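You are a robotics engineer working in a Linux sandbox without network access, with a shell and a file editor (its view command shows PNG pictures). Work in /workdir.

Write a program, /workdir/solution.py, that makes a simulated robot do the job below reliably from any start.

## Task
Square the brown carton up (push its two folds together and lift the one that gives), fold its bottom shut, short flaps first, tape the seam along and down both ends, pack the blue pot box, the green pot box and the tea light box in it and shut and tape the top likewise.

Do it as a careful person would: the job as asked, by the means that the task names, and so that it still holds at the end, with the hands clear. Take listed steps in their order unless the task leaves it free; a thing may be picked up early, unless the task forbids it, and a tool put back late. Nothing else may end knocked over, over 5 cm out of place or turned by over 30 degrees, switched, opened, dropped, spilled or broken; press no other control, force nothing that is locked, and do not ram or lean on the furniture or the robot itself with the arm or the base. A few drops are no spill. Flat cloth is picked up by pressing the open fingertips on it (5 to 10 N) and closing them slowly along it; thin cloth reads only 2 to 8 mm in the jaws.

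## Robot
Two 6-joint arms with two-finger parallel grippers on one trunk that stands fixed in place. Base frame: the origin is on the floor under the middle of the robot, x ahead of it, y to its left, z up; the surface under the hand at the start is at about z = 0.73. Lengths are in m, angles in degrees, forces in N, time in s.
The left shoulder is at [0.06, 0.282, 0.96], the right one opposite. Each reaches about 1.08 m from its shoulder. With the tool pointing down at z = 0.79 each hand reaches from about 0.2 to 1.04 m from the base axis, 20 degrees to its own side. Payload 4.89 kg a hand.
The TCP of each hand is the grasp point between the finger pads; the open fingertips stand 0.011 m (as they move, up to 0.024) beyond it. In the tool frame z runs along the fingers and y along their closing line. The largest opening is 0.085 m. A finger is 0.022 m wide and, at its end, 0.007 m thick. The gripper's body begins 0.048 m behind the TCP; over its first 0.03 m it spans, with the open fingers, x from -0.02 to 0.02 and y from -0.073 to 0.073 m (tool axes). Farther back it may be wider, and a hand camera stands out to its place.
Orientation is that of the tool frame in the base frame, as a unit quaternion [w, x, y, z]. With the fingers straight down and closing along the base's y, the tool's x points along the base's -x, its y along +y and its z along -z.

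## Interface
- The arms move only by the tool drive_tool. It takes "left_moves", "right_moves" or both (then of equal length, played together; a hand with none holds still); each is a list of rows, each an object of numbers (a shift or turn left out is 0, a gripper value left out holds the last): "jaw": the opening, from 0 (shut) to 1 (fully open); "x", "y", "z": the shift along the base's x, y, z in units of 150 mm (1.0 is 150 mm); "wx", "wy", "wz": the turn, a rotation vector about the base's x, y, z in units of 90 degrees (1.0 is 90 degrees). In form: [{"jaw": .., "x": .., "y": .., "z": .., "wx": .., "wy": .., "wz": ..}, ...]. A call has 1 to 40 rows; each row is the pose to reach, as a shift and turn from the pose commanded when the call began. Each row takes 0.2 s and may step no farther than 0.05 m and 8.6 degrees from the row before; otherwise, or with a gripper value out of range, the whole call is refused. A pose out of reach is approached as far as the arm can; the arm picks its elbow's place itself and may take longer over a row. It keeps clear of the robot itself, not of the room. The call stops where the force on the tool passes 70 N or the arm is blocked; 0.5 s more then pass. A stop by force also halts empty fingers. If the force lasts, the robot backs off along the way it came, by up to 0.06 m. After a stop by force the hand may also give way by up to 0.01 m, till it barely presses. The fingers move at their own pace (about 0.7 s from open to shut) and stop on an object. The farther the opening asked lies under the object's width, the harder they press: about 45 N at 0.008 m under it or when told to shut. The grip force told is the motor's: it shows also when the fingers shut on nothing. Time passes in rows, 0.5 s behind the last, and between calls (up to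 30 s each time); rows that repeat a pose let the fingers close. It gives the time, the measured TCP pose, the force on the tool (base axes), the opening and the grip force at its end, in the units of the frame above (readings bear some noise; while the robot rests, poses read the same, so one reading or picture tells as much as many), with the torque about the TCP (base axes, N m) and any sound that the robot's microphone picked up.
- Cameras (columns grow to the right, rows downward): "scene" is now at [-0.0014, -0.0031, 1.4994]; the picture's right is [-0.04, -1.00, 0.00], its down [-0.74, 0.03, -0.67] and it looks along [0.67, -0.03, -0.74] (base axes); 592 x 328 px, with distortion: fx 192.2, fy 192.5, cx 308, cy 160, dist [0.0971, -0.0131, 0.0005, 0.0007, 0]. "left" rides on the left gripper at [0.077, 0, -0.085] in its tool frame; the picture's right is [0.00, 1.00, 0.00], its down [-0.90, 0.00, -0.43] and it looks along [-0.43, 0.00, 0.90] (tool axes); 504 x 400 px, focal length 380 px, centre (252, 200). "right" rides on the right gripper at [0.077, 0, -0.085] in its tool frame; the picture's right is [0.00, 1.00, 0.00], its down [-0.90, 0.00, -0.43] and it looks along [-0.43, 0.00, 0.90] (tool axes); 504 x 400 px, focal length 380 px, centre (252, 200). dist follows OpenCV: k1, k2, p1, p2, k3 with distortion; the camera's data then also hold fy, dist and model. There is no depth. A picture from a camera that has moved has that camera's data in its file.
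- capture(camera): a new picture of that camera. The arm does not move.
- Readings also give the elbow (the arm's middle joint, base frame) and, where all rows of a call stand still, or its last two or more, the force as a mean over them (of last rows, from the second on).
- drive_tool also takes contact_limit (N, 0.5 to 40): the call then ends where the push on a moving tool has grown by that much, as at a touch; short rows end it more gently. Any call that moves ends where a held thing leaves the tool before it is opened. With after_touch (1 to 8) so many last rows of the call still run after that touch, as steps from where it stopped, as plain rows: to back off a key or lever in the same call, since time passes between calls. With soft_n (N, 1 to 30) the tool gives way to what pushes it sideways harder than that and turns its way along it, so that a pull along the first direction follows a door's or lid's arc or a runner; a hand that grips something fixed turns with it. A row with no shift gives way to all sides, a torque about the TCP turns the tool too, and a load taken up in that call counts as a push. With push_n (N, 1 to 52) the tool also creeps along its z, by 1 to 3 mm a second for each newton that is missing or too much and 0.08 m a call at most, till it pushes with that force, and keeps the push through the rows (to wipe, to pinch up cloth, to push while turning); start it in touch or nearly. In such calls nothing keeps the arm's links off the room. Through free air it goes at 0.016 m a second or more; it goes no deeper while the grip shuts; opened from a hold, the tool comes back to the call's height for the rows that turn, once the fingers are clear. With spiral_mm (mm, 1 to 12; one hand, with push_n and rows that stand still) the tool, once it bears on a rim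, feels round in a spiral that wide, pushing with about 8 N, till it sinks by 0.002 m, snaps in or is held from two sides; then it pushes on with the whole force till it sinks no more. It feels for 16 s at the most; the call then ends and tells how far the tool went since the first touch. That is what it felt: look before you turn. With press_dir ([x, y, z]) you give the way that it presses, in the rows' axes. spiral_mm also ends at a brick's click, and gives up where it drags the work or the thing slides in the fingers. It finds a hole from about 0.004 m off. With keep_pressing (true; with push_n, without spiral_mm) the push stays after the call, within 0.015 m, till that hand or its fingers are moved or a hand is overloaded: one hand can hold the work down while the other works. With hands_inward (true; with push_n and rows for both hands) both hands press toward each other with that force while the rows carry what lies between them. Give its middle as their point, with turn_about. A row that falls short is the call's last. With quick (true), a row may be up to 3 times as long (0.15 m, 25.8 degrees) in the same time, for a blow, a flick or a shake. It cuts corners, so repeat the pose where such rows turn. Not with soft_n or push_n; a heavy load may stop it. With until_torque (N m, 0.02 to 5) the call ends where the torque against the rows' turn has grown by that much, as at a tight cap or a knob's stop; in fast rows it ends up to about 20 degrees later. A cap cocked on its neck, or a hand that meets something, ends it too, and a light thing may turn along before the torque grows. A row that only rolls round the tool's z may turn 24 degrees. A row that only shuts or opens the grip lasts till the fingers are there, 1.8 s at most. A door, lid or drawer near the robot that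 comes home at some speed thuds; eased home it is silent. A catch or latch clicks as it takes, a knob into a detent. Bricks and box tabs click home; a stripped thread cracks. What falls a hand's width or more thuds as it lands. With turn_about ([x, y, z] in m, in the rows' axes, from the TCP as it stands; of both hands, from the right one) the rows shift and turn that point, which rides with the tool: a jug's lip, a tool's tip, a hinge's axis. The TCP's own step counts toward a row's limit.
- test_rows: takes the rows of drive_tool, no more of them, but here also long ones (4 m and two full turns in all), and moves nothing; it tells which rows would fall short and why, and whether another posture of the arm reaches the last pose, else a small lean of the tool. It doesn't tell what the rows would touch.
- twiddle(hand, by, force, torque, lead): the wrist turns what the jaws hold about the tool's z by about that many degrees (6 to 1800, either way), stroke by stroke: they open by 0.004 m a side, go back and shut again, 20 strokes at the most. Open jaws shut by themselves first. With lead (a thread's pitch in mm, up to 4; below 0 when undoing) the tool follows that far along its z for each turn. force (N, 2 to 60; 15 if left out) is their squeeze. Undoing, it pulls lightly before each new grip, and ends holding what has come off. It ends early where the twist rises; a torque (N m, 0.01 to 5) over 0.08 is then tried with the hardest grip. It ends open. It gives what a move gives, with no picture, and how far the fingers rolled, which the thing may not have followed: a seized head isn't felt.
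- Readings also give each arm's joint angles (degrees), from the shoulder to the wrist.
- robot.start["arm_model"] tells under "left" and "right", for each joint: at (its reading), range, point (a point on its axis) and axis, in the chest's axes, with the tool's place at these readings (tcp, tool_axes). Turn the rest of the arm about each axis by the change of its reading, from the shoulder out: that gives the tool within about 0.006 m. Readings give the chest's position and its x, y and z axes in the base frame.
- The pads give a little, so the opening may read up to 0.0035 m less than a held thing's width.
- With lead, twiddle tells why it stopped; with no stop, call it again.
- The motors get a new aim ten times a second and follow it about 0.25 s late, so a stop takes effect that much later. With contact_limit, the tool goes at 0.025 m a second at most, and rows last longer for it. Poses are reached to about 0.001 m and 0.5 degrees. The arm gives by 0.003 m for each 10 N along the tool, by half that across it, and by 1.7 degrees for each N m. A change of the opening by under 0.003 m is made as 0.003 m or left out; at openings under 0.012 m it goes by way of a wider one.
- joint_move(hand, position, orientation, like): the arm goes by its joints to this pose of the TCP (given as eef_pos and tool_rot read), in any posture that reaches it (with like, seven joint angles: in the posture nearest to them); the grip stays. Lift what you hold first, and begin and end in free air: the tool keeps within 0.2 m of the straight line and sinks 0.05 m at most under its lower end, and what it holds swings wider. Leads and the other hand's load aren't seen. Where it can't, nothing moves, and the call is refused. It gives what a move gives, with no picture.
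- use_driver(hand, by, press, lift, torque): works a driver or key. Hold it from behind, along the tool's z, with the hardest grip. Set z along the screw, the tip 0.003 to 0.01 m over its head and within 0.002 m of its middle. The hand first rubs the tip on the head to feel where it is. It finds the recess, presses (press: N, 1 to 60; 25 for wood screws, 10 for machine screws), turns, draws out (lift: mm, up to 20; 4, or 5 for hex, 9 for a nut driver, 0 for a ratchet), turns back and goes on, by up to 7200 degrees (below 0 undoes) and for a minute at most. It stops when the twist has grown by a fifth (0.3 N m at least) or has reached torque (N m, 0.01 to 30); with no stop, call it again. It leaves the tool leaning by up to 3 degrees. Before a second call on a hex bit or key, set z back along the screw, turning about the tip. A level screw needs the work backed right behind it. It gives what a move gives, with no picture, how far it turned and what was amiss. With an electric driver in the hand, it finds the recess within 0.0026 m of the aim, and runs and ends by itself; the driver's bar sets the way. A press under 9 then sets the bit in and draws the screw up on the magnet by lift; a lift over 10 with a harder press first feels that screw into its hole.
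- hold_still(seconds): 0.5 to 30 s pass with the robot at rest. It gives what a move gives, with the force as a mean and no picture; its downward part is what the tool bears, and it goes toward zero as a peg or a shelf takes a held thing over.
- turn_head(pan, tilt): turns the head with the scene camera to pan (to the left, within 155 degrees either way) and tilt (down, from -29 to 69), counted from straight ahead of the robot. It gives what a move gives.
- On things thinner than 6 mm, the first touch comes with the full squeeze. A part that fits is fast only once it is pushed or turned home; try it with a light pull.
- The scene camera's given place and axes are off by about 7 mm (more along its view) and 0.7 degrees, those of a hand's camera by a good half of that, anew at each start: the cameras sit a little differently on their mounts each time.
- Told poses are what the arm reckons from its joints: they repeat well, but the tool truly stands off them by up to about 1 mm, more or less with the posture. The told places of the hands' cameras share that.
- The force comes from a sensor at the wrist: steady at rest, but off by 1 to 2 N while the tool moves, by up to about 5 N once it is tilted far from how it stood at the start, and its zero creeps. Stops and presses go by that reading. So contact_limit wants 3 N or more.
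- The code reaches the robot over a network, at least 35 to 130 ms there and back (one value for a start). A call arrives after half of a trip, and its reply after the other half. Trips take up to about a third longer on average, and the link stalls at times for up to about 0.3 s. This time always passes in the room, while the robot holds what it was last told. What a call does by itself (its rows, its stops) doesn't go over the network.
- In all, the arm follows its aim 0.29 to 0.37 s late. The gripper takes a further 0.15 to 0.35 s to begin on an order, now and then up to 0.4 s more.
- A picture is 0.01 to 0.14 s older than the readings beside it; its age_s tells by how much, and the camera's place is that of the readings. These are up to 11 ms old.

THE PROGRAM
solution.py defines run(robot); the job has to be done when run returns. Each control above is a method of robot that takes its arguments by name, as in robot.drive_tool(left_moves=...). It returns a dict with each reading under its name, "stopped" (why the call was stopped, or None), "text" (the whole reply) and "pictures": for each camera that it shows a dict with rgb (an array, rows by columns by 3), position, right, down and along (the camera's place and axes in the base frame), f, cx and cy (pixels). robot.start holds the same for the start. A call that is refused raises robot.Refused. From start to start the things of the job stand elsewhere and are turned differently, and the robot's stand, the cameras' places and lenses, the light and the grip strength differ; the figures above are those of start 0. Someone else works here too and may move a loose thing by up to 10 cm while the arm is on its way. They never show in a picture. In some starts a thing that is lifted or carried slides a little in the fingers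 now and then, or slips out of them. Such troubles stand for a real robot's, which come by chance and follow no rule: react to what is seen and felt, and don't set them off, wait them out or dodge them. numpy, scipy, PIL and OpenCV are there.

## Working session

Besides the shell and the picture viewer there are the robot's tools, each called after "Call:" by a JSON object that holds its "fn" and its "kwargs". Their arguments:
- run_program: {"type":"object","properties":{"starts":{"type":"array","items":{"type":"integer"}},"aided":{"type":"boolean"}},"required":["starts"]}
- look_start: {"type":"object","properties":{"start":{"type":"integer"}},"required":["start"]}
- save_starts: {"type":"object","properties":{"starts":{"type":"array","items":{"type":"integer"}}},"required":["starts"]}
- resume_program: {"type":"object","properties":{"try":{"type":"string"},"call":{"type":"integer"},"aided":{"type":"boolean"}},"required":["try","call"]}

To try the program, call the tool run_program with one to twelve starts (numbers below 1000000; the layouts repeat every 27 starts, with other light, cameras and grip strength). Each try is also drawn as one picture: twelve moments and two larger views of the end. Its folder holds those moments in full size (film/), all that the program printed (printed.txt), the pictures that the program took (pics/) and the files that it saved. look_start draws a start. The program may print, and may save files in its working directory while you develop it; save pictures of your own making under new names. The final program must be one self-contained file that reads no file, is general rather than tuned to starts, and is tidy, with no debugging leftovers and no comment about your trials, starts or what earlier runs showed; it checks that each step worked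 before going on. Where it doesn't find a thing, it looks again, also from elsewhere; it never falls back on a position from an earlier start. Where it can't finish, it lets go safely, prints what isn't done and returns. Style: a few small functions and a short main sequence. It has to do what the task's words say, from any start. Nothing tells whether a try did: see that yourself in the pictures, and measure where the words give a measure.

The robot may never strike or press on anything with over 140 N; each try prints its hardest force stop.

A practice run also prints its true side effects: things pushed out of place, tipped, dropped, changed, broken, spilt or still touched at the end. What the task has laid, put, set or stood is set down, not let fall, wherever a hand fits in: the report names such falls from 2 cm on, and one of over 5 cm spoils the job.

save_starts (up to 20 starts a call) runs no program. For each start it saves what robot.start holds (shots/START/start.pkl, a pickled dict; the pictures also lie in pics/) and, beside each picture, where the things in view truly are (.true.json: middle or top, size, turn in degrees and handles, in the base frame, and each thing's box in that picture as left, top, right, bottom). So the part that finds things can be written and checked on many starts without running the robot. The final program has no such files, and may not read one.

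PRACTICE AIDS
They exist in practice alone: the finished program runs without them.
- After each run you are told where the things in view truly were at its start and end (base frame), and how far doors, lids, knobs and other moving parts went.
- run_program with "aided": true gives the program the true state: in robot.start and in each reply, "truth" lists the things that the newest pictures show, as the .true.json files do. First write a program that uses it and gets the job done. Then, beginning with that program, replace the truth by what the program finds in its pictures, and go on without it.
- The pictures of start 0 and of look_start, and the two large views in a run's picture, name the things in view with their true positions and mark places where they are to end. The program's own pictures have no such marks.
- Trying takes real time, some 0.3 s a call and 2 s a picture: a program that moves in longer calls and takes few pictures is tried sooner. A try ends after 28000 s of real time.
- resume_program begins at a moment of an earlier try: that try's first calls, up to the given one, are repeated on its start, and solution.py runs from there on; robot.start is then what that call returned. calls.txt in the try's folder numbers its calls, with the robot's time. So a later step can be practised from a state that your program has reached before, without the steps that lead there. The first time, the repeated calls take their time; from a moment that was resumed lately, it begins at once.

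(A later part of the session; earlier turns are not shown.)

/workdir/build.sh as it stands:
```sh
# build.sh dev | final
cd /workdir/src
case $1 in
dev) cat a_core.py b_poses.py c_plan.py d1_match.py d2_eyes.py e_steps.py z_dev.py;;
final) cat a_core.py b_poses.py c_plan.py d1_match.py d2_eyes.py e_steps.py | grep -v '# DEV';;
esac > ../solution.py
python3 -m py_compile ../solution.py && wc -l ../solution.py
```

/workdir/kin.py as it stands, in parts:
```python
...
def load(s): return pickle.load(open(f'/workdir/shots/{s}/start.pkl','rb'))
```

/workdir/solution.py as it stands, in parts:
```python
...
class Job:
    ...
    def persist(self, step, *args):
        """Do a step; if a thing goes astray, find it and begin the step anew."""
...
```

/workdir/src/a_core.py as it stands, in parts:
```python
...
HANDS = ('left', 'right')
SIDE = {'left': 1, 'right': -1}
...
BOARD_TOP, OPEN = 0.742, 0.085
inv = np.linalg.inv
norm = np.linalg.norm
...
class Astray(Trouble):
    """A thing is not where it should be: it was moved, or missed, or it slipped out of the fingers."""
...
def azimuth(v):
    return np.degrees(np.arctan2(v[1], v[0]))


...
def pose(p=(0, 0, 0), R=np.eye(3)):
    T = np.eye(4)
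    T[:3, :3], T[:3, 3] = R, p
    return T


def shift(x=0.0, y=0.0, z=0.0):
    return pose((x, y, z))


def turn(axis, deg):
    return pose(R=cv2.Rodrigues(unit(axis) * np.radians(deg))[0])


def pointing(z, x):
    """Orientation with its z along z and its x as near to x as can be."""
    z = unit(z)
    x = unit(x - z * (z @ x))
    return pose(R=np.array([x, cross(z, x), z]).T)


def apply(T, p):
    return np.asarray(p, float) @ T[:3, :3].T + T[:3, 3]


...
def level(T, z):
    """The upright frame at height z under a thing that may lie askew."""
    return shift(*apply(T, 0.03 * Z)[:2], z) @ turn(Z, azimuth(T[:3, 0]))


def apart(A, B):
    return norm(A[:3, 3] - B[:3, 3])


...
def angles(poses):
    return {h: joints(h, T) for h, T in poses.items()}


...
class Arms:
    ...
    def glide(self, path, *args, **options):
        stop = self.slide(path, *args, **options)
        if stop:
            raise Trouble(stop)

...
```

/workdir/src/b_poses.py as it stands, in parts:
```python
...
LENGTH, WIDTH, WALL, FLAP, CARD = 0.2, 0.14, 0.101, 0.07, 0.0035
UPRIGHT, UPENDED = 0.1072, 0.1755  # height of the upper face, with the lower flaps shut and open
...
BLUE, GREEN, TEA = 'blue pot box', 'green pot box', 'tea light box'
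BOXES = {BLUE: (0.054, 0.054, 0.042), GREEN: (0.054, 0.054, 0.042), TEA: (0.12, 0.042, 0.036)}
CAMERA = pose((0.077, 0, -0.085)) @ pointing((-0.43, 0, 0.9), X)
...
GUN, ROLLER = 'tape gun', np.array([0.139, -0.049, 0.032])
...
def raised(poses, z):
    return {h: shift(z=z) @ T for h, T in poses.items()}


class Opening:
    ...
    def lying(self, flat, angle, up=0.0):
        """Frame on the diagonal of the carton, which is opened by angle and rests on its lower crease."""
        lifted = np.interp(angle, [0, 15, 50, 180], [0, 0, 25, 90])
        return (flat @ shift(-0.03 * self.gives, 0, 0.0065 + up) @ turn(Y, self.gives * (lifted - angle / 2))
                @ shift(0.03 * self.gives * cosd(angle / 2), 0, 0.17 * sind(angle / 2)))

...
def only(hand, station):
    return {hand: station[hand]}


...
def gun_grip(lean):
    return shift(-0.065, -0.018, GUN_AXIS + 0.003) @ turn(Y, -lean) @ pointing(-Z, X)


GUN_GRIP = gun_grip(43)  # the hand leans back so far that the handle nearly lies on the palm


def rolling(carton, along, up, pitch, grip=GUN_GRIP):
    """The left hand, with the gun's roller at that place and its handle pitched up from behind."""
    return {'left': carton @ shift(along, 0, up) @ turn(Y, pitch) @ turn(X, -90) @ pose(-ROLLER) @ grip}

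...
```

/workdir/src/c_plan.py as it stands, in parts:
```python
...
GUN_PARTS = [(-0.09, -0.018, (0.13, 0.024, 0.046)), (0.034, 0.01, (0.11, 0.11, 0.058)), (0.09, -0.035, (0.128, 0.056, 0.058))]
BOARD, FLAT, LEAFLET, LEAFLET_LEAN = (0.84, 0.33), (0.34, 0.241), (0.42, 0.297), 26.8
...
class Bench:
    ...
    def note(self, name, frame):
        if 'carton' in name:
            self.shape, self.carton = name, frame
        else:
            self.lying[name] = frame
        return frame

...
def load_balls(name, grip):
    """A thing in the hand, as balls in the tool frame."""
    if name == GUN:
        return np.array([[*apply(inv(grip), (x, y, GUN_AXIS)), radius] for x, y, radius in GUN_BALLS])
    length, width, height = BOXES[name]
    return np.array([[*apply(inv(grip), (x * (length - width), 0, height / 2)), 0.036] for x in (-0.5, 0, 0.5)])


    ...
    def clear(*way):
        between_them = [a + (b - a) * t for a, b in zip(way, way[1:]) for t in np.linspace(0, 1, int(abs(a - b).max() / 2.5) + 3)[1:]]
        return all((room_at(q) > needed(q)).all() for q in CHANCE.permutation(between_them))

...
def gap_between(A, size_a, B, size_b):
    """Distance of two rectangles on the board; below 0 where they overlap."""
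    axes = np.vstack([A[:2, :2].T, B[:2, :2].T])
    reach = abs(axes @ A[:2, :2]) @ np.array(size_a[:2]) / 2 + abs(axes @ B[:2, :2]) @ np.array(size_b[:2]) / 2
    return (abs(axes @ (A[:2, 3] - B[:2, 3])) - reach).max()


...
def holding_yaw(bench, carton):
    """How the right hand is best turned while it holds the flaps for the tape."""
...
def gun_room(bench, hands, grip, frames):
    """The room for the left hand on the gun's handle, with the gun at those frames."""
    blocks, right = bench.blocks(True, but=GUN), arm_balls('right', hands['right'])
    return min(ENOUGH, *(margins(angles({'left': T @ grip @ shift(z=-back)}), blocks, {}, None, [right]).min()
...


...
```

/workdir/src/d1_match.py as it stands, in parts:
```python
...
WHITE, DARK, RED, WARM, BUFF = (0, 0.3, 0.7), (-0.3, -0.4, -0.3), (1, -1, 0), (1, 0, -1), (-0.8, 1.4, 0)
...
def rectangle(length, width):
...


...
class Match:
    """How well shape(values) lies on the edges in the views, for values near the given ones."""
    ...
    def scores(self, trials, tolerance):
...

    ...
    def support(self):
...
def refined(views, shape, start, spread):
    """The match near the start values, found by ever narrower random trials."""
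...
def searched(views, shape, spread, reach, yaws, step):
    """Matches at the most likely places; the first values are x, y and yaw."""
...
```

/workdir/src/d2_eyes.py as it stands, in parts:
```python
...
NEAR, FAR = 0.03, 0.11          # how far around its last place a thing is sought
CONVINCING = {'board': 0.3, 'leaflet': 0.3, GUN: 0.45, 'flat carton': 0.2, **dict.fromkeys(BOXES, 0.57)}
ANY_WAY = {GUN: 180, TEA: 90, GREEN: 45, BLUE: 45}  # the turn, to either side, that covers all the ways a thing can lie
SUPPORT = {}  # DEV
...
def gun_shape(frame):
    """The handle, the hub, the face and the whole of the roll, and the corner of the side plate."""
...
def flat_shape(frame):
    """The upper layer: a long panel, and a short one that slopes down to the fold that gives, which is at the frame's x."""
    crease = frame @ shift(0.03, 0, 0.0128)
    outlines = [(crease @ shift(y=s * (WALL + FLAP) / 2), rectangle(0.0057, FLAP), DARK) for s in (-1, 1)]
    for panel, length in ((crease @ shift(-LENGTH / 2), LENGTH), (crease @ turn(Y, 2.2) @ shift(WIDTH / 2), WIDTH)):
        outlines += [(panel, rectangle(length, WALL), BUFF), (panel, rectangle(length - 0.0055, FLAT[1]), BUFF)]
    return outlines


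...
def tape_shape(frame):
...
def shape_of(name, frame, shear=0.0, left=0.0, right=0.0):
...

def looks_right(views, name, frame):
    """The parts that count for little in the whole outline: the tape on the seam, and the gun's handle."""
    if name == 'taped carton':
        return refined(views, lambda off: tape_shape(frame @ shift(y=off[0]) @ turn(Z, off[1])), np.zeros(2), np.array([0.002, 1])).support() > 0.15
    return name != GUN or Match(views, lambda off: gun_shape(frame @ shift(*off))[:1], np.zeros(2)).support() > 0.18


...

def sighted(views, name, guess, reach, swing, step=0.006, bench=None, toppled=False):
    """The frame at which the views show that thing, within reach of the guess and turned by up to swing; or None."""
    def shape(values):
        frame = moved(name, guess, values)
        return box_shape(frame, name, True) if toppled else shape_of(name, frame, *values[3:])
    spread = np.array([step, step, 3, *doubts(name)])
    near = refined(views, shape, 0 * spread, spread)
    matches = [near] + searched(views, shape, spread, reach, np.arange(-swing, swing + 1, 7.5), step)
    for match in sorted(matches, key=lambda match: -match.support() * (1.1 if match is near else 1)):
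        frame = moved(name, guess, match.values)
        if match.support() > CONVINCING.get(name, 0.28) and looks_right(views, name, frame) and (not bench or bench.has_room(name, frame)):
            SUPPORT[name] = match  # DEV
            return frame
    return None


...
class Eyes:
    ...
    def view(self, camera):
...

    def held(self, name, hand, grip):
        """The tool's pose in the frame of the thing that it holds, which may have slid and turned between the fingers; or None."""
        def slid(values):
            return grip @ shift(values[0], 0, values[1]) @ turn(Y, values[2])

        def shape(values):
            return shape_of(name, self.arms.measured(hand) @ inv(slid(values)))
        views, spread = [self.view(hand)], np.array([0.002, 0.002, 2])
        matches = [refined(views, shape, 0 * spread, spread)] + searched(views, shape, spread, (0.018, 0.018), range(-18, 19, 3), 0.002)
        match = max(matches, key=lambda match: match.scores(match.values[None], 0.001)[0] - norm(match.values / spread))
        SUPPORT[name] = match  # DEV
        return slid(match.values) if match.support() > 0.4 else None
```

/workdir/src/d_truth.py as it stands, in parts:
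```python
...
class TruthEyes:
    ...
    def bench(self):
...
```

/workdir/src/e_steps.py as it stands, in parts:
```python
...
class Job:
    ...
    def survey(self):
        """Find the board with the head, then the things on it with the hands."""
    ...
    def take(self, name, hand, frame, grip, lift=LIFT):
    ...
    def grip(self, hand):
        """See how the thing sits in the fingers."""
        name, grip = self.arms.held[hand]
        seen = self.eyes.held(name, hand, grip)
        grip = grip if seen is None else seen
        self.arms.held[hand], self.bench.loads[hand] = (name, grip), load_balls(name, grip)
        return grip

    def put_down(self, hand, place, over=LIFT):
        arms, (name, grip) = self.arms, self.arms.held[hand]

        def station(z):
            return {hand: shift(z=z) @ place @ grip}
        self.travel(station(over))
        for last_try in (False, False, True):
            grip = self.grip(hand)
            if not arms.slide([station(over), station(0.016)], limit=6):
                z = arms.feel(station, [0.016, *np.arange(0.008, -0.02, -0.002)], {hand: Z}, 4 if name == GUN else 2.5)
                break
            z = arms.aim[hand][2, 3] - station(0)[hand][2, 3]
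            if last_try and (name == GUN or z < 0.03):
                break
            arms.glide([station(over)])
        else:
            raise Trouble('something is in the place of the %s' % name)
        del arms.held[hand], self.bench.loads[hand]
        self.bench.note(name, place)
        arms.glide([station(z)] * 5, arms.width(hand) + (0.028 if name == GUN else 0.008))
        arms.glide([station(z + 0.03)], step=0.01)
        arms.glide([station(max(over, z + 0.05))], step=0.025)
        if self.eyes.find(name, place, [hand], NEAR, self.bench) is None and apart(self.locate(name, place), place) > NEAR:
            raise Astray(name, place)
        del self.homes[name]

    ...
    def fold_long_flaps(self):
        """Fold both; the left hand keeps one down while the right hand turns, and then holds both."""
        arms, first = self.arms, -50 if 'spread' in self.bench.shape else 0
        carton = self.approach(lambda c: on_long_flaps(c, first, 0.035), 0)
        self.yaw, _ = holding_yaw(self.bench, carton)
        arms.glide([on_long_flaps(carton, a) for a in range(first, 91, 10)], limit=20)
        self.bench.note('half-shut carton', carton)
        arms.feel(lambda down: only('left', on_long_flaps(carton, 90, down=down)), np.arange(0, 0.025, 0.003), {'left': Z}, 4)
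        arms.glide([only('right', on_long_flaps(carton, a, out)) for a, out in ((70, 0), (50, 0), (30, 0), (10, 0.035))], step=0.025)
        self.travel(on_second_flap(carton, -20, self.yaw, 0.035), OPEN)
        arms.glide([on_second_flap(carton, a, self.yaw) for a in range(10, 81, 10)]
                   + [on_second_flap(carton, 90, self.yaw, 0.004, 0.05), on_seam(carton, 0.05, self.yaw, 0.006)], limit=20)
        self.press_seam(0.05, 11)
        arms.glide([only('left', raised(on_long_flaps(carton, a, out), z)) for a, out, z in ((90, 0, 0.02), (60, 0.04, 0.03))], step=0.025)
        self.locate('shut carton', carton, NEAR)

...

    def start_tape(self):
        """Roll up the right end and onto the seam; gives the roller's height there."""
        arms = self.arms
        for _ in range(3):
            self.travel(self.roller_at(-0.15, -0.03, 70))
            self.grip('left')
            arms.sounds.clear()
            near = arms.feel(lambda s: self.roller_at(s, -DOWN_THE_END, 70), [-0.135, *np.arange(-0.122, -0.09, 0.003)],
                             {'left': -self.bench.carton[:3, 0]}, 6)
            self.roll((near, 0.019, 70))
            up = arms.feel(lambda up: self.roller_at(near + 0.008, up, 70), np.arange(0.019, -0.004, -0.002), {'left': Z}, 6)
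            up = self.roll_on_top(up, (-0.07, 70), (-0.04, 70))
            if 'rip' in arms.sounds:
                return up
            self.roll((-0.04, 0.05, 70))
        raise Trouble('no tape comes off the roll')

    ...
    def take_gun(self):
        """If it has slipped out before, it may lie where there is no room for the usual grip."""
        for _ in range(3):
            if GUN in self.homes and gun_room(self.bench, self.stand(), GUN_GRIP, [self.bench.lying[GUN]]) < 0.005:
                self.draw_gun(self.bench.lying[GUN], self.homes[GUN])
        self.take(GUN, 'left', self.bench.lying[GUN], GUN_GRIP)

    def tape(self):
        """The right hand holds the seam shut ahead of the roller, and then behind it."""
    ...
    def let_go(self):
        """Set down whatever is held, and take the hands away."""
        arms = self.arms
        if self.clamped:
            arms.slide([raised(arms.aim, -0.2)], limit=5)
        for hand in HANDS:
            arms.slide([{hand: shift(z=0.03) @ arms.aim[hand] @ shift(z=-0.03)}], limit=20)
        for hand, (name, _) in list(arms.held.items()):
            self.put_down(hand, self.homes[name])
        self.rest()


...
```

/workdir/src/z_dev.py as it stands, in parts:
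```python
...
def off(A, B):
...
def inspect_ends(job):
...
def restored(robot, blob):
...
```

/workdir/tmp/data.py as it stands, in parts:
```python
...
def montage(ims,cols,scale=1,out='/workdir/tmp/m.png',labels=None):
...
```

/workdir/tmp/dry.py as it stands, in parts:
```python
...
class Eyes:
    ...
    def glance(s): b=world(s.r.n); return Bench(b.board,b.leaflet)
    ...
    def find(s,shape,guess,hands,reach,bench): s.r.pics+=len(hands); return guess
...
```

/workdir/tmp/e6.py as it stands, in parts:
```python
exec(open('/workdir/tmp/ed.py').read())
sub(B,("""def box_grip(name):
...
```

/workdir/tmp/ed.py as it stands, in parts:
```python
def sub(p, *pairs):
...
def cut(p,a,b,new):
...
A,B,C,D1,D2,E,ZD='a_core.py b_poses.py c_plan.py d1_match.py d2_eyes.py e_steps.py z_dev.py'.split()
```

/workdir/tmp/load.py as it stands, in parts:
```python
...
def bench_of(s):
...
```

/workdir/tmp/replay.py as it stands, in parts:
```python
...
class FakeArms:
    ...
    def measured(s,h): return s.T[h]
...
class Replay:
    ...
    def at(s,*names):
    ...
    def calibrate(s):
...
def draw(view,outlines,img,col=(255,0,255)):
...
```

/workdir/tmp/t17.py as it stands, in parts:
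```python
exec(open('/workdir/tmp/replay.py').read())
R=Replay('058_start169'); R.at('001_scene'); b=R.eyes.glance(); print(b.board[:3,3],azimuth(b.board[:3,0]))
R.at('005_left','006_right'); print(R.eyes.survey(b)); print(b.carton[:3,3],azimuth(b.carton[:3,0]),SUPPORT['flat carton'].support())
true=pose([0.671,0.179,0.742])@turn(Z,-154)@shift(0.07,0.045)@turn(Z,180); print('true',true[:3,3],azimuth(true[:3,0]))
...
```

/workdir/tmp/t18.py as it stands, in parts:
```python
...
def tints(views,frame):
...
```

```bash
cd /workdir && cat > /tmp/e1.py <<'EOF'
exec(open('/workdir/tmp/ed.py').read())
sub(D2,
("""    outlines = [(crease @ shift(y=s * (WALL + FLAP) / 2), rectangle(0.0057, FLAP), DARK) for s in (-1, 1)]
    for panel, length in ((crease @ shift(-LENGTH / 2), LENGTH), (crease @ turn(Y, 2.2) @ shift(WIDTH / 2), WIDTH)):
        outlines += [(panel, rectangle(length, WALL), BUFF), (panel, rectangle(length - 0.0055, FLAT[1]), BUFF)]
    return outlines
""","""    panels = (crease @ shift(-LENGTH / 2), LENGTH), (crease @ turn(Y, 2.2) @ shift(WIDTH / 2), WIDTH)
    return ([(crease @ shift(y=s * (WALL + FLAP) / 2), rectangle(0.0057, FLAP), DARK) for s in (-1, 1)]
            + [(panel, rectangle(length - 0.0055, FLAT[1]), BUFF) for panel, length in panels])
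"""),
("ANY_WAY = {GUN: 180, TEA: 90, GREEN: 45, BLUE: 45}  # the turn, to either side, that covers all the ways a thing can lie",
 "ANY_WAY = {'flat carton': 180, GUN: 180, TEA: 90, GREEN: 45, BLUE: 45}  # the turn to either side that covers all ways to lie"))
cut(D2,"def looks_right(","def sighted(",'''def tints(views, frame, size, tint):
    """How much the tint at points all over a rectangle differs from their usual one."""
    grid = apply(frame, [(x * size[0], y * size[1], 0) for x in np.linspace(-0.5, 0.5, 15) for y in np.linspace(-0.5, 0.5, 15)])
    cells = [view.cells(apply(inv(view.camera), grid)) for view in views]
    found = [cv2.blur(view.colours, (5, 5))[at][view.free[at]] @ tint for view, at in zip(views, cells)]
    return np.hstack([0.0] + [values - np.median(values) for values in found if len(values)])


def blueness(views, frame):
    """How much bluer than green the pot is that is pictured on a lid."""
    return tints(views, frame @ shift(z=BOXES[BLUE][2]), (0.044, 0.044), (0, -1, 1)).mean()


def looks_right(views, name, frame):
    """What counts for little in the whole outline: the even colour of the flat card, the tape on the seam, the gun's handle."""
    if name == 'flat carton':
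        return np.ptp(np.percentile(tints(views, frame @ shift(z=0.012), (0.31, 0.21), (-1, 2, -1)), [10, 90])) < 0.057
    if name == 'taped carton':
        return refined(views, lambda off: tape_shape(frame @ shift(y=off[0]) @ turn(Z, off[1])), np.zeros(2), np.array([0.002, 1])).support() > 0.15
    return name != GUN or Match(views, lambda off: gun_shape(frame @ shift(*off))[:1], np.zeros(2)).support() > 0.18


''')
EOF
cat tmp/ed.py; python3 /tmp/e1.py; grep -n "def tints" -A 26 src/d2_eyes.py | head -40
cat > tmp/t20.py <<'EOF'
exec(open('/workdir/tmp/replay.py').read())
R=Replay('058_start171'); R.calibrate(); ims=[]; lab=[]
for n in ('143_left','147_left','369_left','372_left','390_left'):
    R.at(n); R.arms.w['left']=0.021; R.arms.T['right']=pose((0.45,-0.45,1.05))@pointing(-Z,-X)
    views=[R.eyes.view('left')]; grip=GUN_GRIP
    slid=lambda v: shift(v[0],0,v[1])@grip@turn(Y,v[2])
    shape=lambda v: gun_shape(R.arms.measured('left')@inv(slid(v)))
    sp=np.array([.002,.002,2]); t=time.time()
    ms=[refined(views,shape,0*sp,sp)]+searched(views,shape,sp,(0.09,0.018),range(-30,31,3),0.002)
    print(n,'%.1fs'%(time.time()-t))
    ms.sort(key=lambda m:-m.scores(m.values[None],0.001)[0])
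    for m in ms[:5]: print('   ',m.values*[1000,1000,1],'sup %.2f score %.1f'%(m.support(),m.scores(m.values[None],0.001)[0]))
    ims.append(draw(views[0],shape(ms[0].values),R.robot.now['left']['rgb'],(0,255,0))); lab.append(n)
    g=R.eyes.held(GUN,'left',GUN_GRIP); print('  old held:',g is not None and (g[:3,3]-GUN_GRIP[:3,3])*1000,SUPPORT[GUN].support())
montage(ims,3,1,labels=lab)
EOF
export OMP_NUM_THREADS=1 OPENBLAS_NUM_THREADS=1; python3 tmp/t20.py
```

```text
def sub(p, *pairs):
    p='/workdir/src/'+p if '/' not in p else p
    s=open(p).read()
    for a,b in pairs:
        assert s.count(a)==1,(p,a,s.count(a))
        s=s.replace(a,b)
    open(p,'w').write(s)
def cut(p,a,b,new):
    p='/workdir/src/'+p if '/' not in p else p
    s=open(p).read(); i=s.index(a); j=s.index(b,i) if b else len(s); open(p,'w').write(s[:i]+new+s[j:])
A,B,C,D1,D2,E,ZD='a_core.py b_poses.py c_plan.py d1_match.py d2_eyes.py e_steps.py z_dev.py'.split()
109:def tints(views, frame, size, tint):
110-    """How much the tint at points all over a rectangle differs from their usual one."""
111-    grid = apply(frame, [(x * size[0], y * size[1], 0) for x in np.linspace(-0.5, 0.5, 15) for y in np.linspace(-0.5, 0.5, 15)])
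112-    cells = [view.cells(apply(inv(view.camera), grid)) for view in views]
113-    found = [cv2.blur(view.colours, (5, 5))[at][view.free[at]] @ tint for view, at in zip(views, cells)]
114-    return np.hstack([0.0] + [values - np.median(values) for values in found if len(values)])
115-
116-
117-def blueness(views, frame):
118-    """How much bluer than green the pot is that is pictured on a lid."""
119-    return tints(views, frame @ shift(z=BOXES[BLUE][2]), (0.044, 0.044), (0, -1, 1)).mean()
120-
121-
122-def looks_right(views, name, frame):
123-    """What counts for little in the whole outline: the even colour of the flat card, the tape on the seam, the gun's handle."""
124-    if name == 'flat carton':
125-        return np.ptp(np.percentile(tints(views, frame @ shift(z=0.012), (0.31, 0.21), (-1, 2, -1)), [10, 90])) < 0.057
126-    if name == 'taped carton':
127-        return refined(views, lambda off: tape_shape(frame @ shift(y=off[0]) @ turn(Z, off[1])), np.zeros(2), np.array([0.002, 1])).support() > 0.15
128-    return name != GUN or Match(views, lambda off: gun_shape(frame @ shift(*off))[:1], np.zeros(2)).support() > 0.18
129-
130-
131-def sighted(views, name, guess, reach, swing, step=0.006, bench=None, toppled=False):
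132-    """The frame at which the views show that thing, within reach of the guess and turned by up to swing; or None."""
133-    def shape(values):
134-        frame = moved(name, guess, values)
135-        return box_shape(frame, name, True) if toppled else shape_of(name, frame, *values[3:])
143_left 3.5s
    [-0.192  0.713  0.274] sup 0.62 score 71.7
    [-0.19   0.704  0.279] sup 0.62 score 71.7
    [ 1.533 -3.681  3.671] sup 0.55 score 47.4
    [-1.972  5.369 -2.003] sup 0.58 score 47.3
    [  6.753 -14.322  13.761] sup 0.43 score 25.9
  old held: [-0.188  0.     0.702] 0.6223552294370145
147_left 4.6s
    [-4.016 -0.593  3.493] sup 0.60 score 68.2
    [-4.363 -0.117  4.051] sup 0.59 score 64.8
    [-2.701 -4.992  7.263] sup 0.54 score 49.2
    [-5.965  5.068 -0.824] sup 0.52 score 44.1
    [-7.615 12.974 -5.444] sup 0.48 score 32.8
  old held: [-4.02   0.    -0.612] 0.5951633877224393
369_left 3.5s
    [-0.831 -0.647  0.118] sup 0.60 score 62.1
    [-1.095 -0.077  0.595] sup 0.59 score 57.2
    [-2.438  3.003 -0.387] sup 0.56 score 45.8
    [ 2.006 -6.633  5.057] sup 0.50 score 35.0
    [-5.759 11.838 -5.112] sup 0.43 score 22.2
  old held: [-0.862  0.    -0.427] 0.6018814351517341
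372_left 3.4s
    [-72.691  -6.23    7.064] sup 0.43 score 26.1
    [-73.414 -12.116   8.698] sup 0.45 score 25.4
    [-70.332   2.223   1.41 ] sup 0.45 score 22.2
    [-80.162 -13.335  12.626] sup 0.36 score 17.1
    [-67.754  21.627 -17.697] sup 0.41 score 15.9
  old held: False 0.29005503482955824
390_left 3.3s
    [-67.346  -7.819   0.78 ] sup 0.47 score 29.1
    [-54.321   6.436 -14.382] sup 0.48 score 27.5
    [-61.603   3.048  -8.301] sup 0.45 score 26.4
    [-68.114   2.782  -4.865] sup 0.44 score 23.3
    [-57.044  12.328 -14.807] sup 0.49 score 22.7
  old held: False 0.3791613056711907
```

View /workdir/tmp/m.png

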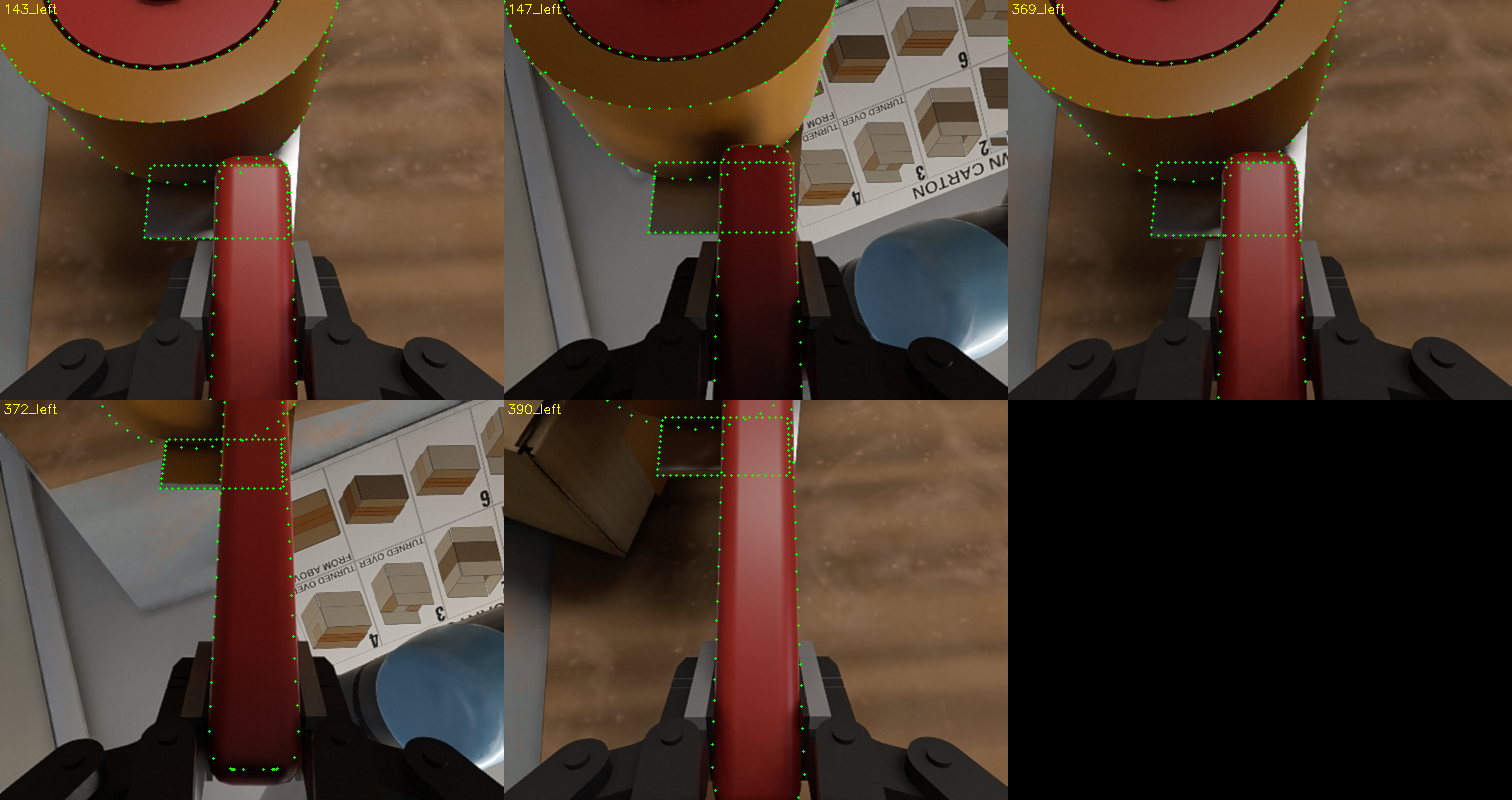

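```bash
cd /workdir && grep -h "=> held" runs/05[3567]*/log.txt runs/04[578]*/log.txt | awk '{n=($3=="tape")?"gun":$3; for(i=1;i<=NF;i++) if($i=="sup") print n,$(i+1)}' | sort -k1,1 -k2,2n | awk '{c[$1]++; if(c[$1]<=6) printf "%s %s; ",$1,$2} END{for(k in c) print k,c[k]}'; grep -h "NOT FOUND" -B1 runs/05[3567]*/log.txt runs/04[578]*/log.txt | grep -c ">grip"; grep -h "=> held tape" runs/05[3567]*/log.txt runs/04[578]*/log.txt | sed 's/.*sup [0-9.]* \[//; s/\].*//' | awk '{d=sqrt($1*$1+$2*$2); print d,$1,$2,$3}' | sort -n | tail -8; cat tmp/resume.py
```

```text
blue 0.42; blue 0.44; blue 0.44; blue 0.46; blue 0.47; blue 0.47; green 0.46; green 0.46; green 0.48; green 0.50; green 0.51; green 0.52; gun 0.51; gun 0.52; gun 0.53; gun 0.53; gun 0.53; gun 0.54; tea 0.47; tea 0.47; tea 0.47; tea 0.48; tea 0.48; tea 0.48; gun 227
tea 99
green 86
blue 97
4
7.77671 -2.034 7.506 2.287
8.12436 2.086 -7.852 -2.739
8.12745 -5.503 -5.981 -0.194
8.71743 5.213 -6.987 8.927
9.06362 2.166 -8.801 13.924
9.38285 -7.524 -5.606 2.739
9.80726 -6.702 -7.16 3.209
9.86524 6.009 -7.824 8.882
"""resume.py truth|dev RUN method occurrence < code   (code runs with job, arms, robot)"""
import sys,glob,pickle,subprocess,base64,textwrap
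mode,run,name,k=sys.argv[1:5]; d=glob.glob('/workdir/runs/%03d_*'%int(run))[0]
S=pickle.load(open(d+'/states.pkl','rb')); n,_,args,blob=[s for s in S if s[1]==name][int(k)]
calls=[l.split() for l in open(d+'/calls.txt')]
while calls[n-1][3]=='capture': n-=1
subprocess.run(['bash','/workdir/build.sh',mode])
open('/workdir/solution.py','a').write('\n\nimport base64\nFIRST=%d\ndef plain_run(robot):\n    job=restored(robot,base64.b64decode(%r)); arms=job.arms\n'%(n,base64.b64encode(blob))+textwrap.indent(sys.stdin.read(),'    '))
print('try',d.split('/')[-1],'call',n)
```

```bash
cd /workdir && cat > tmp/t21.py <<'EOF'
exec(open('/workdir/tmp/load.py').read())
rest=angles({h: pose((0.45, 0.45 * SIDE[h], 1.05)) @ pointing(-Z, -X) for h in HANDS})
for s in range(27):
    b=bench_of(s); home=b.lying[GUN]; b.shape=None; row=[]
    for pitch in (0,-12,12):
        g=shift(-0.075)@GUN_GRIP@turn(Y,pitch)
        row.append([round(1000*gun_room(b,rest,g,[home@shift(f)])) for f in (0,0.04,0.075)])
    gaps=[round(1000*min(gap_between(home@shift(f+x,y),size,b.leaflet @ shift(y=-0.03), (0.42, 0.193)) for x,y,size in GUN_PARTS)) for f in (0,0.04,0.075)]
    print(s,round(1000*gun_room(b,rest,GUN_GRIP,[home])),row,'leaflet',gaps,(inv(b.board)@home)[:2,3])
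EOF
python3 tmp/t21.py
```

```text
0 25 [[-18, 15, 25], [25, 25, 25], [-52, -30, -34]] leaflet [112, 108, 104] [0.3 0. ]
1 25 [[25, 25, 25], [25, 25, 25], [25, 25, 25]] leaflet [137, 131, 126] [0.303 0.002]
2 25 [[-24, 13, 25], [25, 25, 25], [-54, -38, -42]] leaflet [135, 128, 122] [0.303 0.002]
3 25 [[-6, 20, 25], [25, 25, 25], [-46, -16, -16]] leaflet [137, 97, 62] [ 0.3 -0. ]
4 25 [[-12, 15, 25], [25, 25, 25], [-51, -20, -20]] leaflet [125, 85, 51] [0.303 0.004]
5 25 [[-12, 16, 25], [25, 25, 25], [-50, -18, -23]] leaflet [132, 92, 65] [0.304 0.001]
6 25 [[-17, 15, 25], [25, 25, 25], [-51, -26, -32]] leaflet [44, 41, 38] [0.3 0. ]
7 25 [[-11, 17, 25], [25, 25, 25], [-48, -17, -22]] leaflet [64, 64, 63] [ 0.303 -0.   ]
8 25 [[-13, 16, 25], [25, 25, 25], [-50, -19, -25]] leaflet [94, 66, 63] [0.3 0. ]
9 25 [[-8, 19, 25], [25, 25, 25], [-47, -16, -18]] leaflet [69, 32, 23] [0.3 0. ]
10 25 [[-6, 20, 25], [25, 25, 25], [-47, -16, -16]] leaflet [156, 116, 81] [ 0.3 -0. ]
11 25 [[-8, 19, 25], [25, 25, 25], [-47, -16, -18]] leaflet [26, 5, 3] [ 0.3 -0. ]
12 25 [[-17, 15, 25], [25, 25, 25], [-51, -28, -32]] leaflet [186, 146, 111] [0.3 0. ]
13 25 [[-11, 16, 25], [25, 25, 25], [-50, -19, -21]] leaflet [109, 102, 95] [0.303 0.002]
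14 25 [[-19, 12, 25], [25, 25, 25], [-55, -27, -33]] leaflet [68, 46, 38] [0.303 0.003]
15 25 [[-12, 17, 25], [25, 25, 25], [-49, -19, -24]] leaflet [150, 110, 75] [0.3 0. ]
16 25 [[-16, 15, 25], [25, 25, 25], [-51, -26, -30]] leaflet [88, 48, 27] [ 0.3 -0. ]
17 25 [[-21, 14, 25], [25, 25, 25], [-52, -36, -39]] leaflet [52, 14, 4] [ 0.3 -0. ]
18 25 [[-8, 19, 25], [25, 25, 25], [-47, -16, -17]] leaflet [145, 118, 113] [0.3 0. ]
19 25 [[-20, 13, 25], [25, 25, 25], [-53, -30, -36]] leaflet [160, 156, 154] [0.304 0.001]
20 25 [[-19, 15, 25], [25, 25, 25], [-52, -30, -35]] leaflet [64, 47, 39] [ 0.303 -0.   ]
21 25 [[-15, 15, 25], [25, 25, 25], [-51, -24, -29]] leaflet [95, 91, 88] [0.3 0. ]
22 25 [[-1, 24, 25], [25, 25, 25], [-43, -14, -9]] leaflet [141, 135, 130] [0.3 0. ]
23 25 [[-16, 15, 25], [25, 25, 25], [-51, -24, -29]] leaflet [180, 140, 105] [0.3 0. ]
24 25 [[-18, 13, 25], [25, 25, 25], [-54, -26, -32]] leaflet [167, 127, 94] [0.303 0.002]
25 25 [[-17, 15, 25], [25, 25, 25], [-51, -27, -32]] leaflet [107, 67, 50] [0.3 0. ]
26 25 [[-22, 15, 25], [25, 25, 25], [-52, -37, -40]] leaflet [113, 87, 87] [0.3 0. ]
```

```bash
cd /workdir && cat > /tmp/e2.py <<'EOF'
exec(open('/workdir/tmp/ed.py').read())
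cut(D2,"    def held(self",None,'''    def held(self, name, hand, grip):
        """The tool's pose in the frame of the thing that it holds, which may have slid and turned between the fingers; or None."""
        def slid(values):
            return shift(values[0], 0, values[1]) @ grip @ turn(Y, values[2])

        def shape(values):
            return shape_of(name, self.arms.measured(hand) @ inv(slid(values)))
        views, spread, reach = [self.view(hand)], np.array([0.002, 0.002, 2]), (0.09 if name == GUN else 0.018, 0.018)
        matches = [refined(views, shape, 0 * spread, spread)] + searched(views, shape, spread, reach, range(-18, 19, 3), 0.002)
        match = max(matches, key=lambda match: match.scores(match.values[None], 0.001)[0] - norm((match.values / spread).clip(-9, 9)))
        SUPPORT[name] = match  # DEV
        return slid(match.values) if match.support() > 0.4 else None
''')
sub(B,("""GUN_GRIP = gun_grip(43)  # the hand leans back so far that the handle nearly lies on the palm
""","""GUN_GRIP = gun_grip(43)  # the hand leans back so far that the handle nearly lies on the palm


def slid_far(name, grip):
    return name == GUN and apart(grip, GUN_GRIP) > 0.016
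"""))
sub(E,
('''        """See how the thing sits in the fingers."""
        name, grip = self.arms.held[hand]
        seen = self.eyes.held(name, hand, grip)
        grip = grip if seen is None else seen
''','''        """See how the thing sits in the fingers. A gun that does not show has slid out of the picture."""
        name, grip = self.arms.held[hand]
        seen = self.eyes.held(name, hand, grip)
        grip = seen if seen is not None else shift(-0.08) @ GUN_GRIP if name == GUN else grip
'''),
('''        arms, (name, grip) = self.arms, self.arms.held[hand]

        def station(z):
            return {hand: shift(z=z) @ place @ grip}
''','''        """The hand makes up for how the thing has slid, as far as the arm has room for that."""
        arms, (name, grip) = self.arms, self.arms.held[hand]

        def station(z):
            return {hand: shift(z=z) @ place @ (GUN_GRIP if slid_far(name, grip) else grip)}
'''),
('''    def start_tape(self):
''','''    def check_gun(self):
        """If it has slid far in the fingers, lay it down to take it anew."""
        if slid_far(*self.arms.held['left']):
            self.arms.glide([raised(only('left', self.arms.aim), 0.03)])
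            self.put_down('left', self.homes[GUN])
            raise Astray(GUN, self.bench.lying[GUN])

    def start_tape(self):
'''),
("""            self.grip('left')
            arms.sounds.clear()
""","""            self.grip('left')
            self.check_gun()
            arms.sounds.clear()
"""),
("""        self.take(GUN, 'left', self.bench.lying[GUN], GUN_GRIP)
""","""        self.take(GUN, 'left', self.bench.lying[GUN], GUN_GRIP)
        self.check_gun()
"""),
("""        for hand, (name, _) in list(arms.held.items()):
            self.put_down""","""        for hand, (name, _) in list(arms.held.items()):
            self.grip(hand)
            self.put_down"""))
EOF
python3 /tmp/e2.py
cat > tmp/t22.py <<'EOF'
exec(open('/workdir/tmp/replay.py').read())
import pickle,base64
if sys.argv[1]=='169':
    R=Replay('058_start169'); R.at('001_scene'); b=R.eyes.glance()
    R.at('005_left','006_right'); print(R.eyes.survey(b)); print(b.carton[:3,3],azimuth(b.carton[:3,0]),SUPPORT['flat carton'].support(),R.eyes.blueness)
    R.at('070_left'); R.arms.T['right']=pose((0.45,-0.45,1.05))@pointing(-Z,-X); t=time.time()
    for reach in (0.11,0.165):
        f=R.eyes.find('flat carton',pose((0.498,0.041,0.742))@turn(Z,-154),['left'],reach,b); print(reach,f is not None and (f[:3,3],azimuth(f[:3,0])),time.time()-t)
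else:
    R=Replay('058_start171'); R.at('001_scene'); b=R.eyes.glance()
    R.at('005_left','006_right'); print(R.eyes.survey(b),R.eyes.blueness); 
    R.at('343_right'); R.arms.T['right']=pose((0.45,-0.45,1.05))@pointing(-Z,-X)
    R.at('364_left'); R.arms.w['left']=0.046; home=R.eyes.find(GUN,b.lying[GUN],['left'],NEAR,b); print('home',home[:3,3],azimuth(home[:3,0]))
    R.at('361_left'); R.arms.w['left']=OPEN; cam=R.arms.T['left']@CAMERA; p=cam[:3,3]+0.32*cam[:3,2]; print(p)
    c=sighted([R.eyes.view('left')],'shut carton',pose((*p[:2],BOARD_TOP+UPRIGHT))@turn(Z,40),0.03,25); print('carton',c[:3,3],azimuth(c[:3,0]),SUPPORT['shut carton'].support())
    R.arms.w['left']=0.021
    for n in ('369_left','372_left','390_left'):
        R.at(n); g=R.eyes.held(GUN,'left',GUN_GRIP); print(n,g is not None,SUPPORT[GUN].values,SUPPORT[GUN].support())
    b.lying={}; b.note('shut carton',c); b.loads={'right':np.zeros((0,4)),'left':load_balls(GUN,GUN_GRIP)}
    state=dict(bench=vars(b),opening=None,yaw=holding_yaw(b,c)[0],homes={GUN:level(home,BOARD_TOP)},seam_held=0.05); print(state['yaw'])
    open('/workdir/tmp/s171.b64','wb').write(base64.b64encode(pickle.dumps((state,R.eyes.mounts,{'left':(GUN,GUN_GRIP)}))))
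EOF
export OMP_NUM_THREADS=1 OPENBLAS_NUM_THREADS=1; python3 tmp/t22.py 169 > /tmp/a.txt 2>&1 & python3 tmp/t22.py 171; wait; cat /tmp/a.txt
```

```text
[] {'green pot box': np.float64(0.0847906792058354), 'blue pot box': np.float64(-0.07501696696323631)}
home [0.872 0.374 0.742] -49.098605995989345
[0.581 0.133 0.849]
carton [0.581 0.134 0.849] 47.760292306620215 0.5977620629115878
369_left True [-0.001 -0.001  0.069] 0.6025307677512945
372_left True [-0.073 -0.012  8.728] 0.450331723779664
390_left True [-0.062  0.002 -6.198] 0.4471529541015625
25
[]
[0.629 0.106 0.742] 26.581732167130202 0.3486467139121214 {'green pot box': np.float64(-0.1140971985538449), 'blue pot box': np.float64(0.16293662206261558)}
0.11 False 2.387586832046509
0.165 (array([0.628, 0.11 , 0.742]), np.float64(26.153119097492862)) 5.404709815979004
```

```bash
cd /workdir && bash build.sh final && cp solution.py old/solution_059.py && bash build.sh dev && cat >> solution.py <<EOF


import base64
FIRST = 327
def plain_run(robot):
    job = restored(robot, base64.b64decode('$(cat tmp/s171.b64)'))
    def once():
        del job.take_gun
    job.take_gun = once
    job.persist(job.tape)
    job.rest()
    inspect_ends(job)
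EOF
python3 -m py_compile solution.py
```

```text
1538 ../solution.py
1770 ../solution.py
```

Call:
{"fn": "resume_program", "kwargs": {"try": "058_start171", "call": 327, "aided": true}}

```text
start 171: the program ran to its end; ended at 807 s after 1 calls; force stops 0; side effects: carton back top is still touched; carton front top is still touched; tape gun is still touched; picture: runs/059_start171/film.png
truly, at the start (base frame, m): brown carton middle [0.702, 0.211, 0.744], turned -134.0 degrees; blue pot box middle [0.523, -0.052, 0.763], turned 35.0 degrees; brown carton inside top [0.67, 0.242, 0.815], turned -134.0 degrees; green pot box middle [0.61, -0.097, 0.763], turned 66.0 degrees; tea light box middle [0.461, -0.005, 0.76], turned -141.0 degrees; brown carton left bottom flap middle [0.664, 0.29, 0.75], turned to 0.0 degrees (shut 90.0, open 0.0); brown carton front bottom flap middle [0.64, 0.272, 0.744], turned to 0.0 degrees (shut 90.0, open 0.0); brown carton left wall middle [0.723, 0.233, 0.75], turned to 2.0 degrees (shut 90.0, open 0.0); carton leaflet middle [0.899, -0.08, 0.863], turned -124.0 degrees; brown carton back bottom flap middle [0.542, 0.172, 0.753], turned to 0.0 degrees (shut 90.0, open 0.0); brown carton right top flap middle [0.642, 0.032, 0.746], turned to -0.0 degrees (shut 90.0, open 0.0); red tape gun middle [0.872, 0.372, 0.771], turned -49.0 degrees; brown carton back top flap middle [0.666, 0.051, 0.753], turned to 0.0 degrees (shut 90.0, open 0.0); packing board middle [0.66, 0.154, 0.736], turned -134.0 degrees; brown carton back wall middle [0.604, 0.111, 0.753], turned to 178.0 degrees (shut 90.0, open 0.0); brown carton left top flap middle [0.782, 0.175, 0.75], turned to 0.0 degrees (shut 90.0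, open 0.0)
truly, at the end (base frame, m): brown carton middle [0.638, 0.086, 0.794], turned -133.0 degrees; tea light box middle [0.587, 0.131, 0.806], turned 137.0 degrees; brown carton left top flap middle [0.63, 0.18, 0.834], turned to 101.2 degrees (shut 90.0, open 0.0); brown carton front top flap middle [0.612, 0.11, 0.845], turned to 90.6 degrees (shut 90.0, open 0.0); brown carton back top flap middle [0.555, 0.154, 0.845], turned to 90.7 degrees (shut 90.0, open 0.0); brown carton left wall middle [0.652, 0.207, 0.794], turned to 87.4 degrees (shut 90.0, open 0.0); brown carton back wall middle [0.528, 0.178, 0.794], turned to 92.6 degrees (shut 90.0, open 0.0); brown carton left bottom flap middle [0.629, 0.18, 0.752], turned to 97.0 degrees (shut 90.0, open 0.0); brown carton front bottom flap middle [0.612, 0.11, 0.744], turned to 90.2 degrees (shut 90.0, open 0.0); brown carton back bottom flap middle [0.555, 0.154, 0.744], turned to 90.3 degrees (shut 90.0, open 0.0); packing board middle [0.66, 0.154, 0.736], turned -134.0 degrees; red tape gun middle [0.439, -0.031, 0.869], turned 34.0 degrees; kiln stack board middle [0.76, 0.06, 0.579], turned -135.0 degrees; carton leaflet middle [0.899, -0.08, 0.863], turned -124.0 degrees
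truly, parts that move: brown carton left bottom flap turns from 90 (shut) to 0 (open) degrees: 0 at the start, 0 to 172 on the way, 97 at the end; brown carton front bottom flap turns from 90 (shut) to 0 (open) degrees: 0 at the start, 0 to 90.6 on the way, 90.2 at the end; brown carton left wall turns from 90 (shut) to 0 (open) degrees: 2 at the start, 2 to 135 on the way, 87.4 at the end; brown carton back bottom flap turns from 90 (shut) to 0 (open) degrees: 0 at the start, 0 to 90.7 on the way, 90.3 at the end; brown carton right top flap turns from 90 (shut) to 0 (open) degrees: -0 at the start, -0 to 172 on the way, 101.4 at the end; brown carton back top flap turns from 90 (shut) to 0 (open) degrees: 0 at the start, -98.4 to 90.7 on the way, 90.7 at the end; brown carton back wall turns from 90 (shut) to 0 (open) degrees: 178 at the start, 45 to 178 on the way, 92.6 at the end; brown carton left top flap turns from 90 (shut) to 0 (open) degrees: 0 at the start, 0 to 172 on the way, 101.2 at the end
Traceback (most recent call last):
  File "solution.py", line 1780, in plain_run
    job.persist(job.tape)
    ~~~~~~~~~~~^^^^^^^^^^
  File "solution.py", line 1170, in persist
    return step(*args)
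  File "solution.py", line 1732, in step
    STATES.append((job.robot.n, name, args, pickle.dumps((state, job.eyes.mounts, job.arms.held))))
                                            ~~~~~~~~~~~~^^^^^^^^^^^^^^^^^^^^^^^^^^^^^^^^^^^^^^^^^
AttributeError: Can't get local object 'plain_run.<locals>.once'
```

```bash
cd /workdir && cat > tmp/x_171.sh <<'XEOF'
cd /workdir; bash build.sh dev && cat >> solution.py <<EOF


import base64
FIRST = 327
def plain_run(robot):
    job = restored(robot, base64.b64decode('$(cat tmp/s171.b64)'))
    plain = Job.take_gun
    def once(job):
        Job.take_gun = plain
    Job.take_gun = once
    job.persist(job.tape)
    job.rest()
    inspect_ends(job)
EOF
python3 -m py_compile solution.py
XEOF
bash tmp/x_171.sh
```

```text
1770 ../solution.py
```

Call:
{"fn": "resume_program", "kwargs": {"try": "058_start171", "call": 327, "aided": true}}

```text
start 171: the program ran to its end; ended at 1018 s after 102 calls; force stops 0; side effects: none; picture: runs/060_start171/film.png
truly, at the start (base frame, m): brown carton middle [0.702, 0.211, 0.744], turned -134.0 degrees; blue pot box middle [0.523, -0.052, 0.763], turned 35.0 degrees; brown carton inside top [0.67, 0.242, 0.815], turned -134.0 degrees; green pot box middle [0.61, -0.097, 0.763], turned 66.0 degrees; tea light box middle [0.461, -0.005, 0.76], turned -141.0 degrees; brown carton left bottom flap middle [0.664, 0.29, 0.75], turned to 0.0 degrees (shut 90.0, open 0.0); brown carton front bottom flap middle [0.64, 0.272, 0.744], turned to 0.0 degrees (shut 90.0, open 0.0); brown carton left wall middle [0.723, 0.233, 0.75], turned to 2.0 degrees (shut 90.0, open 0.0); carton leaflet middle [0.899, -0.08, 0.863], turned -124.0 degrees; brown carton back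 bottom flap middle [0.542, 0.172, 0.753], turned to 0.0 degrees (shut 90.0, open 0.0); brown carton right top flap middle [0.642, 0.032, 0.746], turned to -0.0 degrees (shut 90.0, open 0.0); red tape gun middle [0.872, 0.372, 0.771], turned -49.0 degrees; brown carton back top flap middle [0.666, 0.051, 0.753], turned to 0.0 degrees (shut 90.0, open 0.0); packing board middle [0.66, 0.154, 0.736], turned -134.0 degrees; brown carton back wall middle [0.604, 0.111, 0.753], turned to 178.0 degrees (shut 90.0, open 0.0); brown carton left top flap middle [0.782, 0.175, 0.75], turned to 0.0 degrees (shut 90.0, open 0.0)
truly, at the end (base frame, m): brown carton middle [0.64, 0.086, 0.794], turned -132.0 degrees; brown carton back top flap middle [0.556, 0.155, 0.845], turned to 90.7 degrees (shut 90.0, open 0.0); brown carton back wall middle [0.53, 0.179, 0.794], turned to 92.3 degrees (shut 90.0, open 0.0); brown carton left top flap middle [0.631, 0.181, 0.834], turned to 101.2 degrees (shut 90.0, open 0.0); brown carton left wall middle [0.654, 0.208, 0.794], turned to 87.7 degrees (shut 90.0, open 0.0); brown carton front top flap middle [0.613, 0.11, 0.845], turned to 90.7 degrees (shut 90.0, open 0.0); brown carton right top flap middle [0.539, 0.084, 0.834], turned to 101.4 degrees (shut 90.0, open 0.0); brown carton back bottom flap middle [0.556, 0.155, 0.744], turned to 90.0 degrees (shut 90.0, open 0.0)
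truly, parts that move: brown carton left bottom flap turns from 90 (shut) to 0 (open) degrees: 0 at the start, 0 to 0 on the way, 0 at the end; brown carton front bottom flap turns from 90 (shut) to 0 (open) degrees: 0 at the start, 0 to 0 on the way, 0 at the end; brown carton left wall turns from 90 (shut) to 0 (open) degrees: 2 at the start, 2 to 87.7 on the way, 87.7 at the end; brown carton back bottom flap turns from 90 (shut) to 0 (open) degrees: 0 at the start, 0 to 90.3 on the way, 90 at the end; brown carton right top flap turns from 90 (shut) to 0 (open) degrees: -0 at the start, -0 to 101.4 on the way, 101.4 at the end; brown carton back top flap turns from 90 (shut) to 0 (open) degrees: 0 at the start, 0 to 90.7 on the way, 90.7 at the end; brown carton back wall turns from 90 (shut) to 0 (open) degrees: 178 at the start, 92.3 to 178 on the way, 92.3 at the end; brown carton left top flap turns from 90 (shut) to 0 (open) degrees: 0 at the start, 0 to 101.2 on the way, 101.2 at the end
348:no tape gun; 350:the tape gun is not where it should be
```

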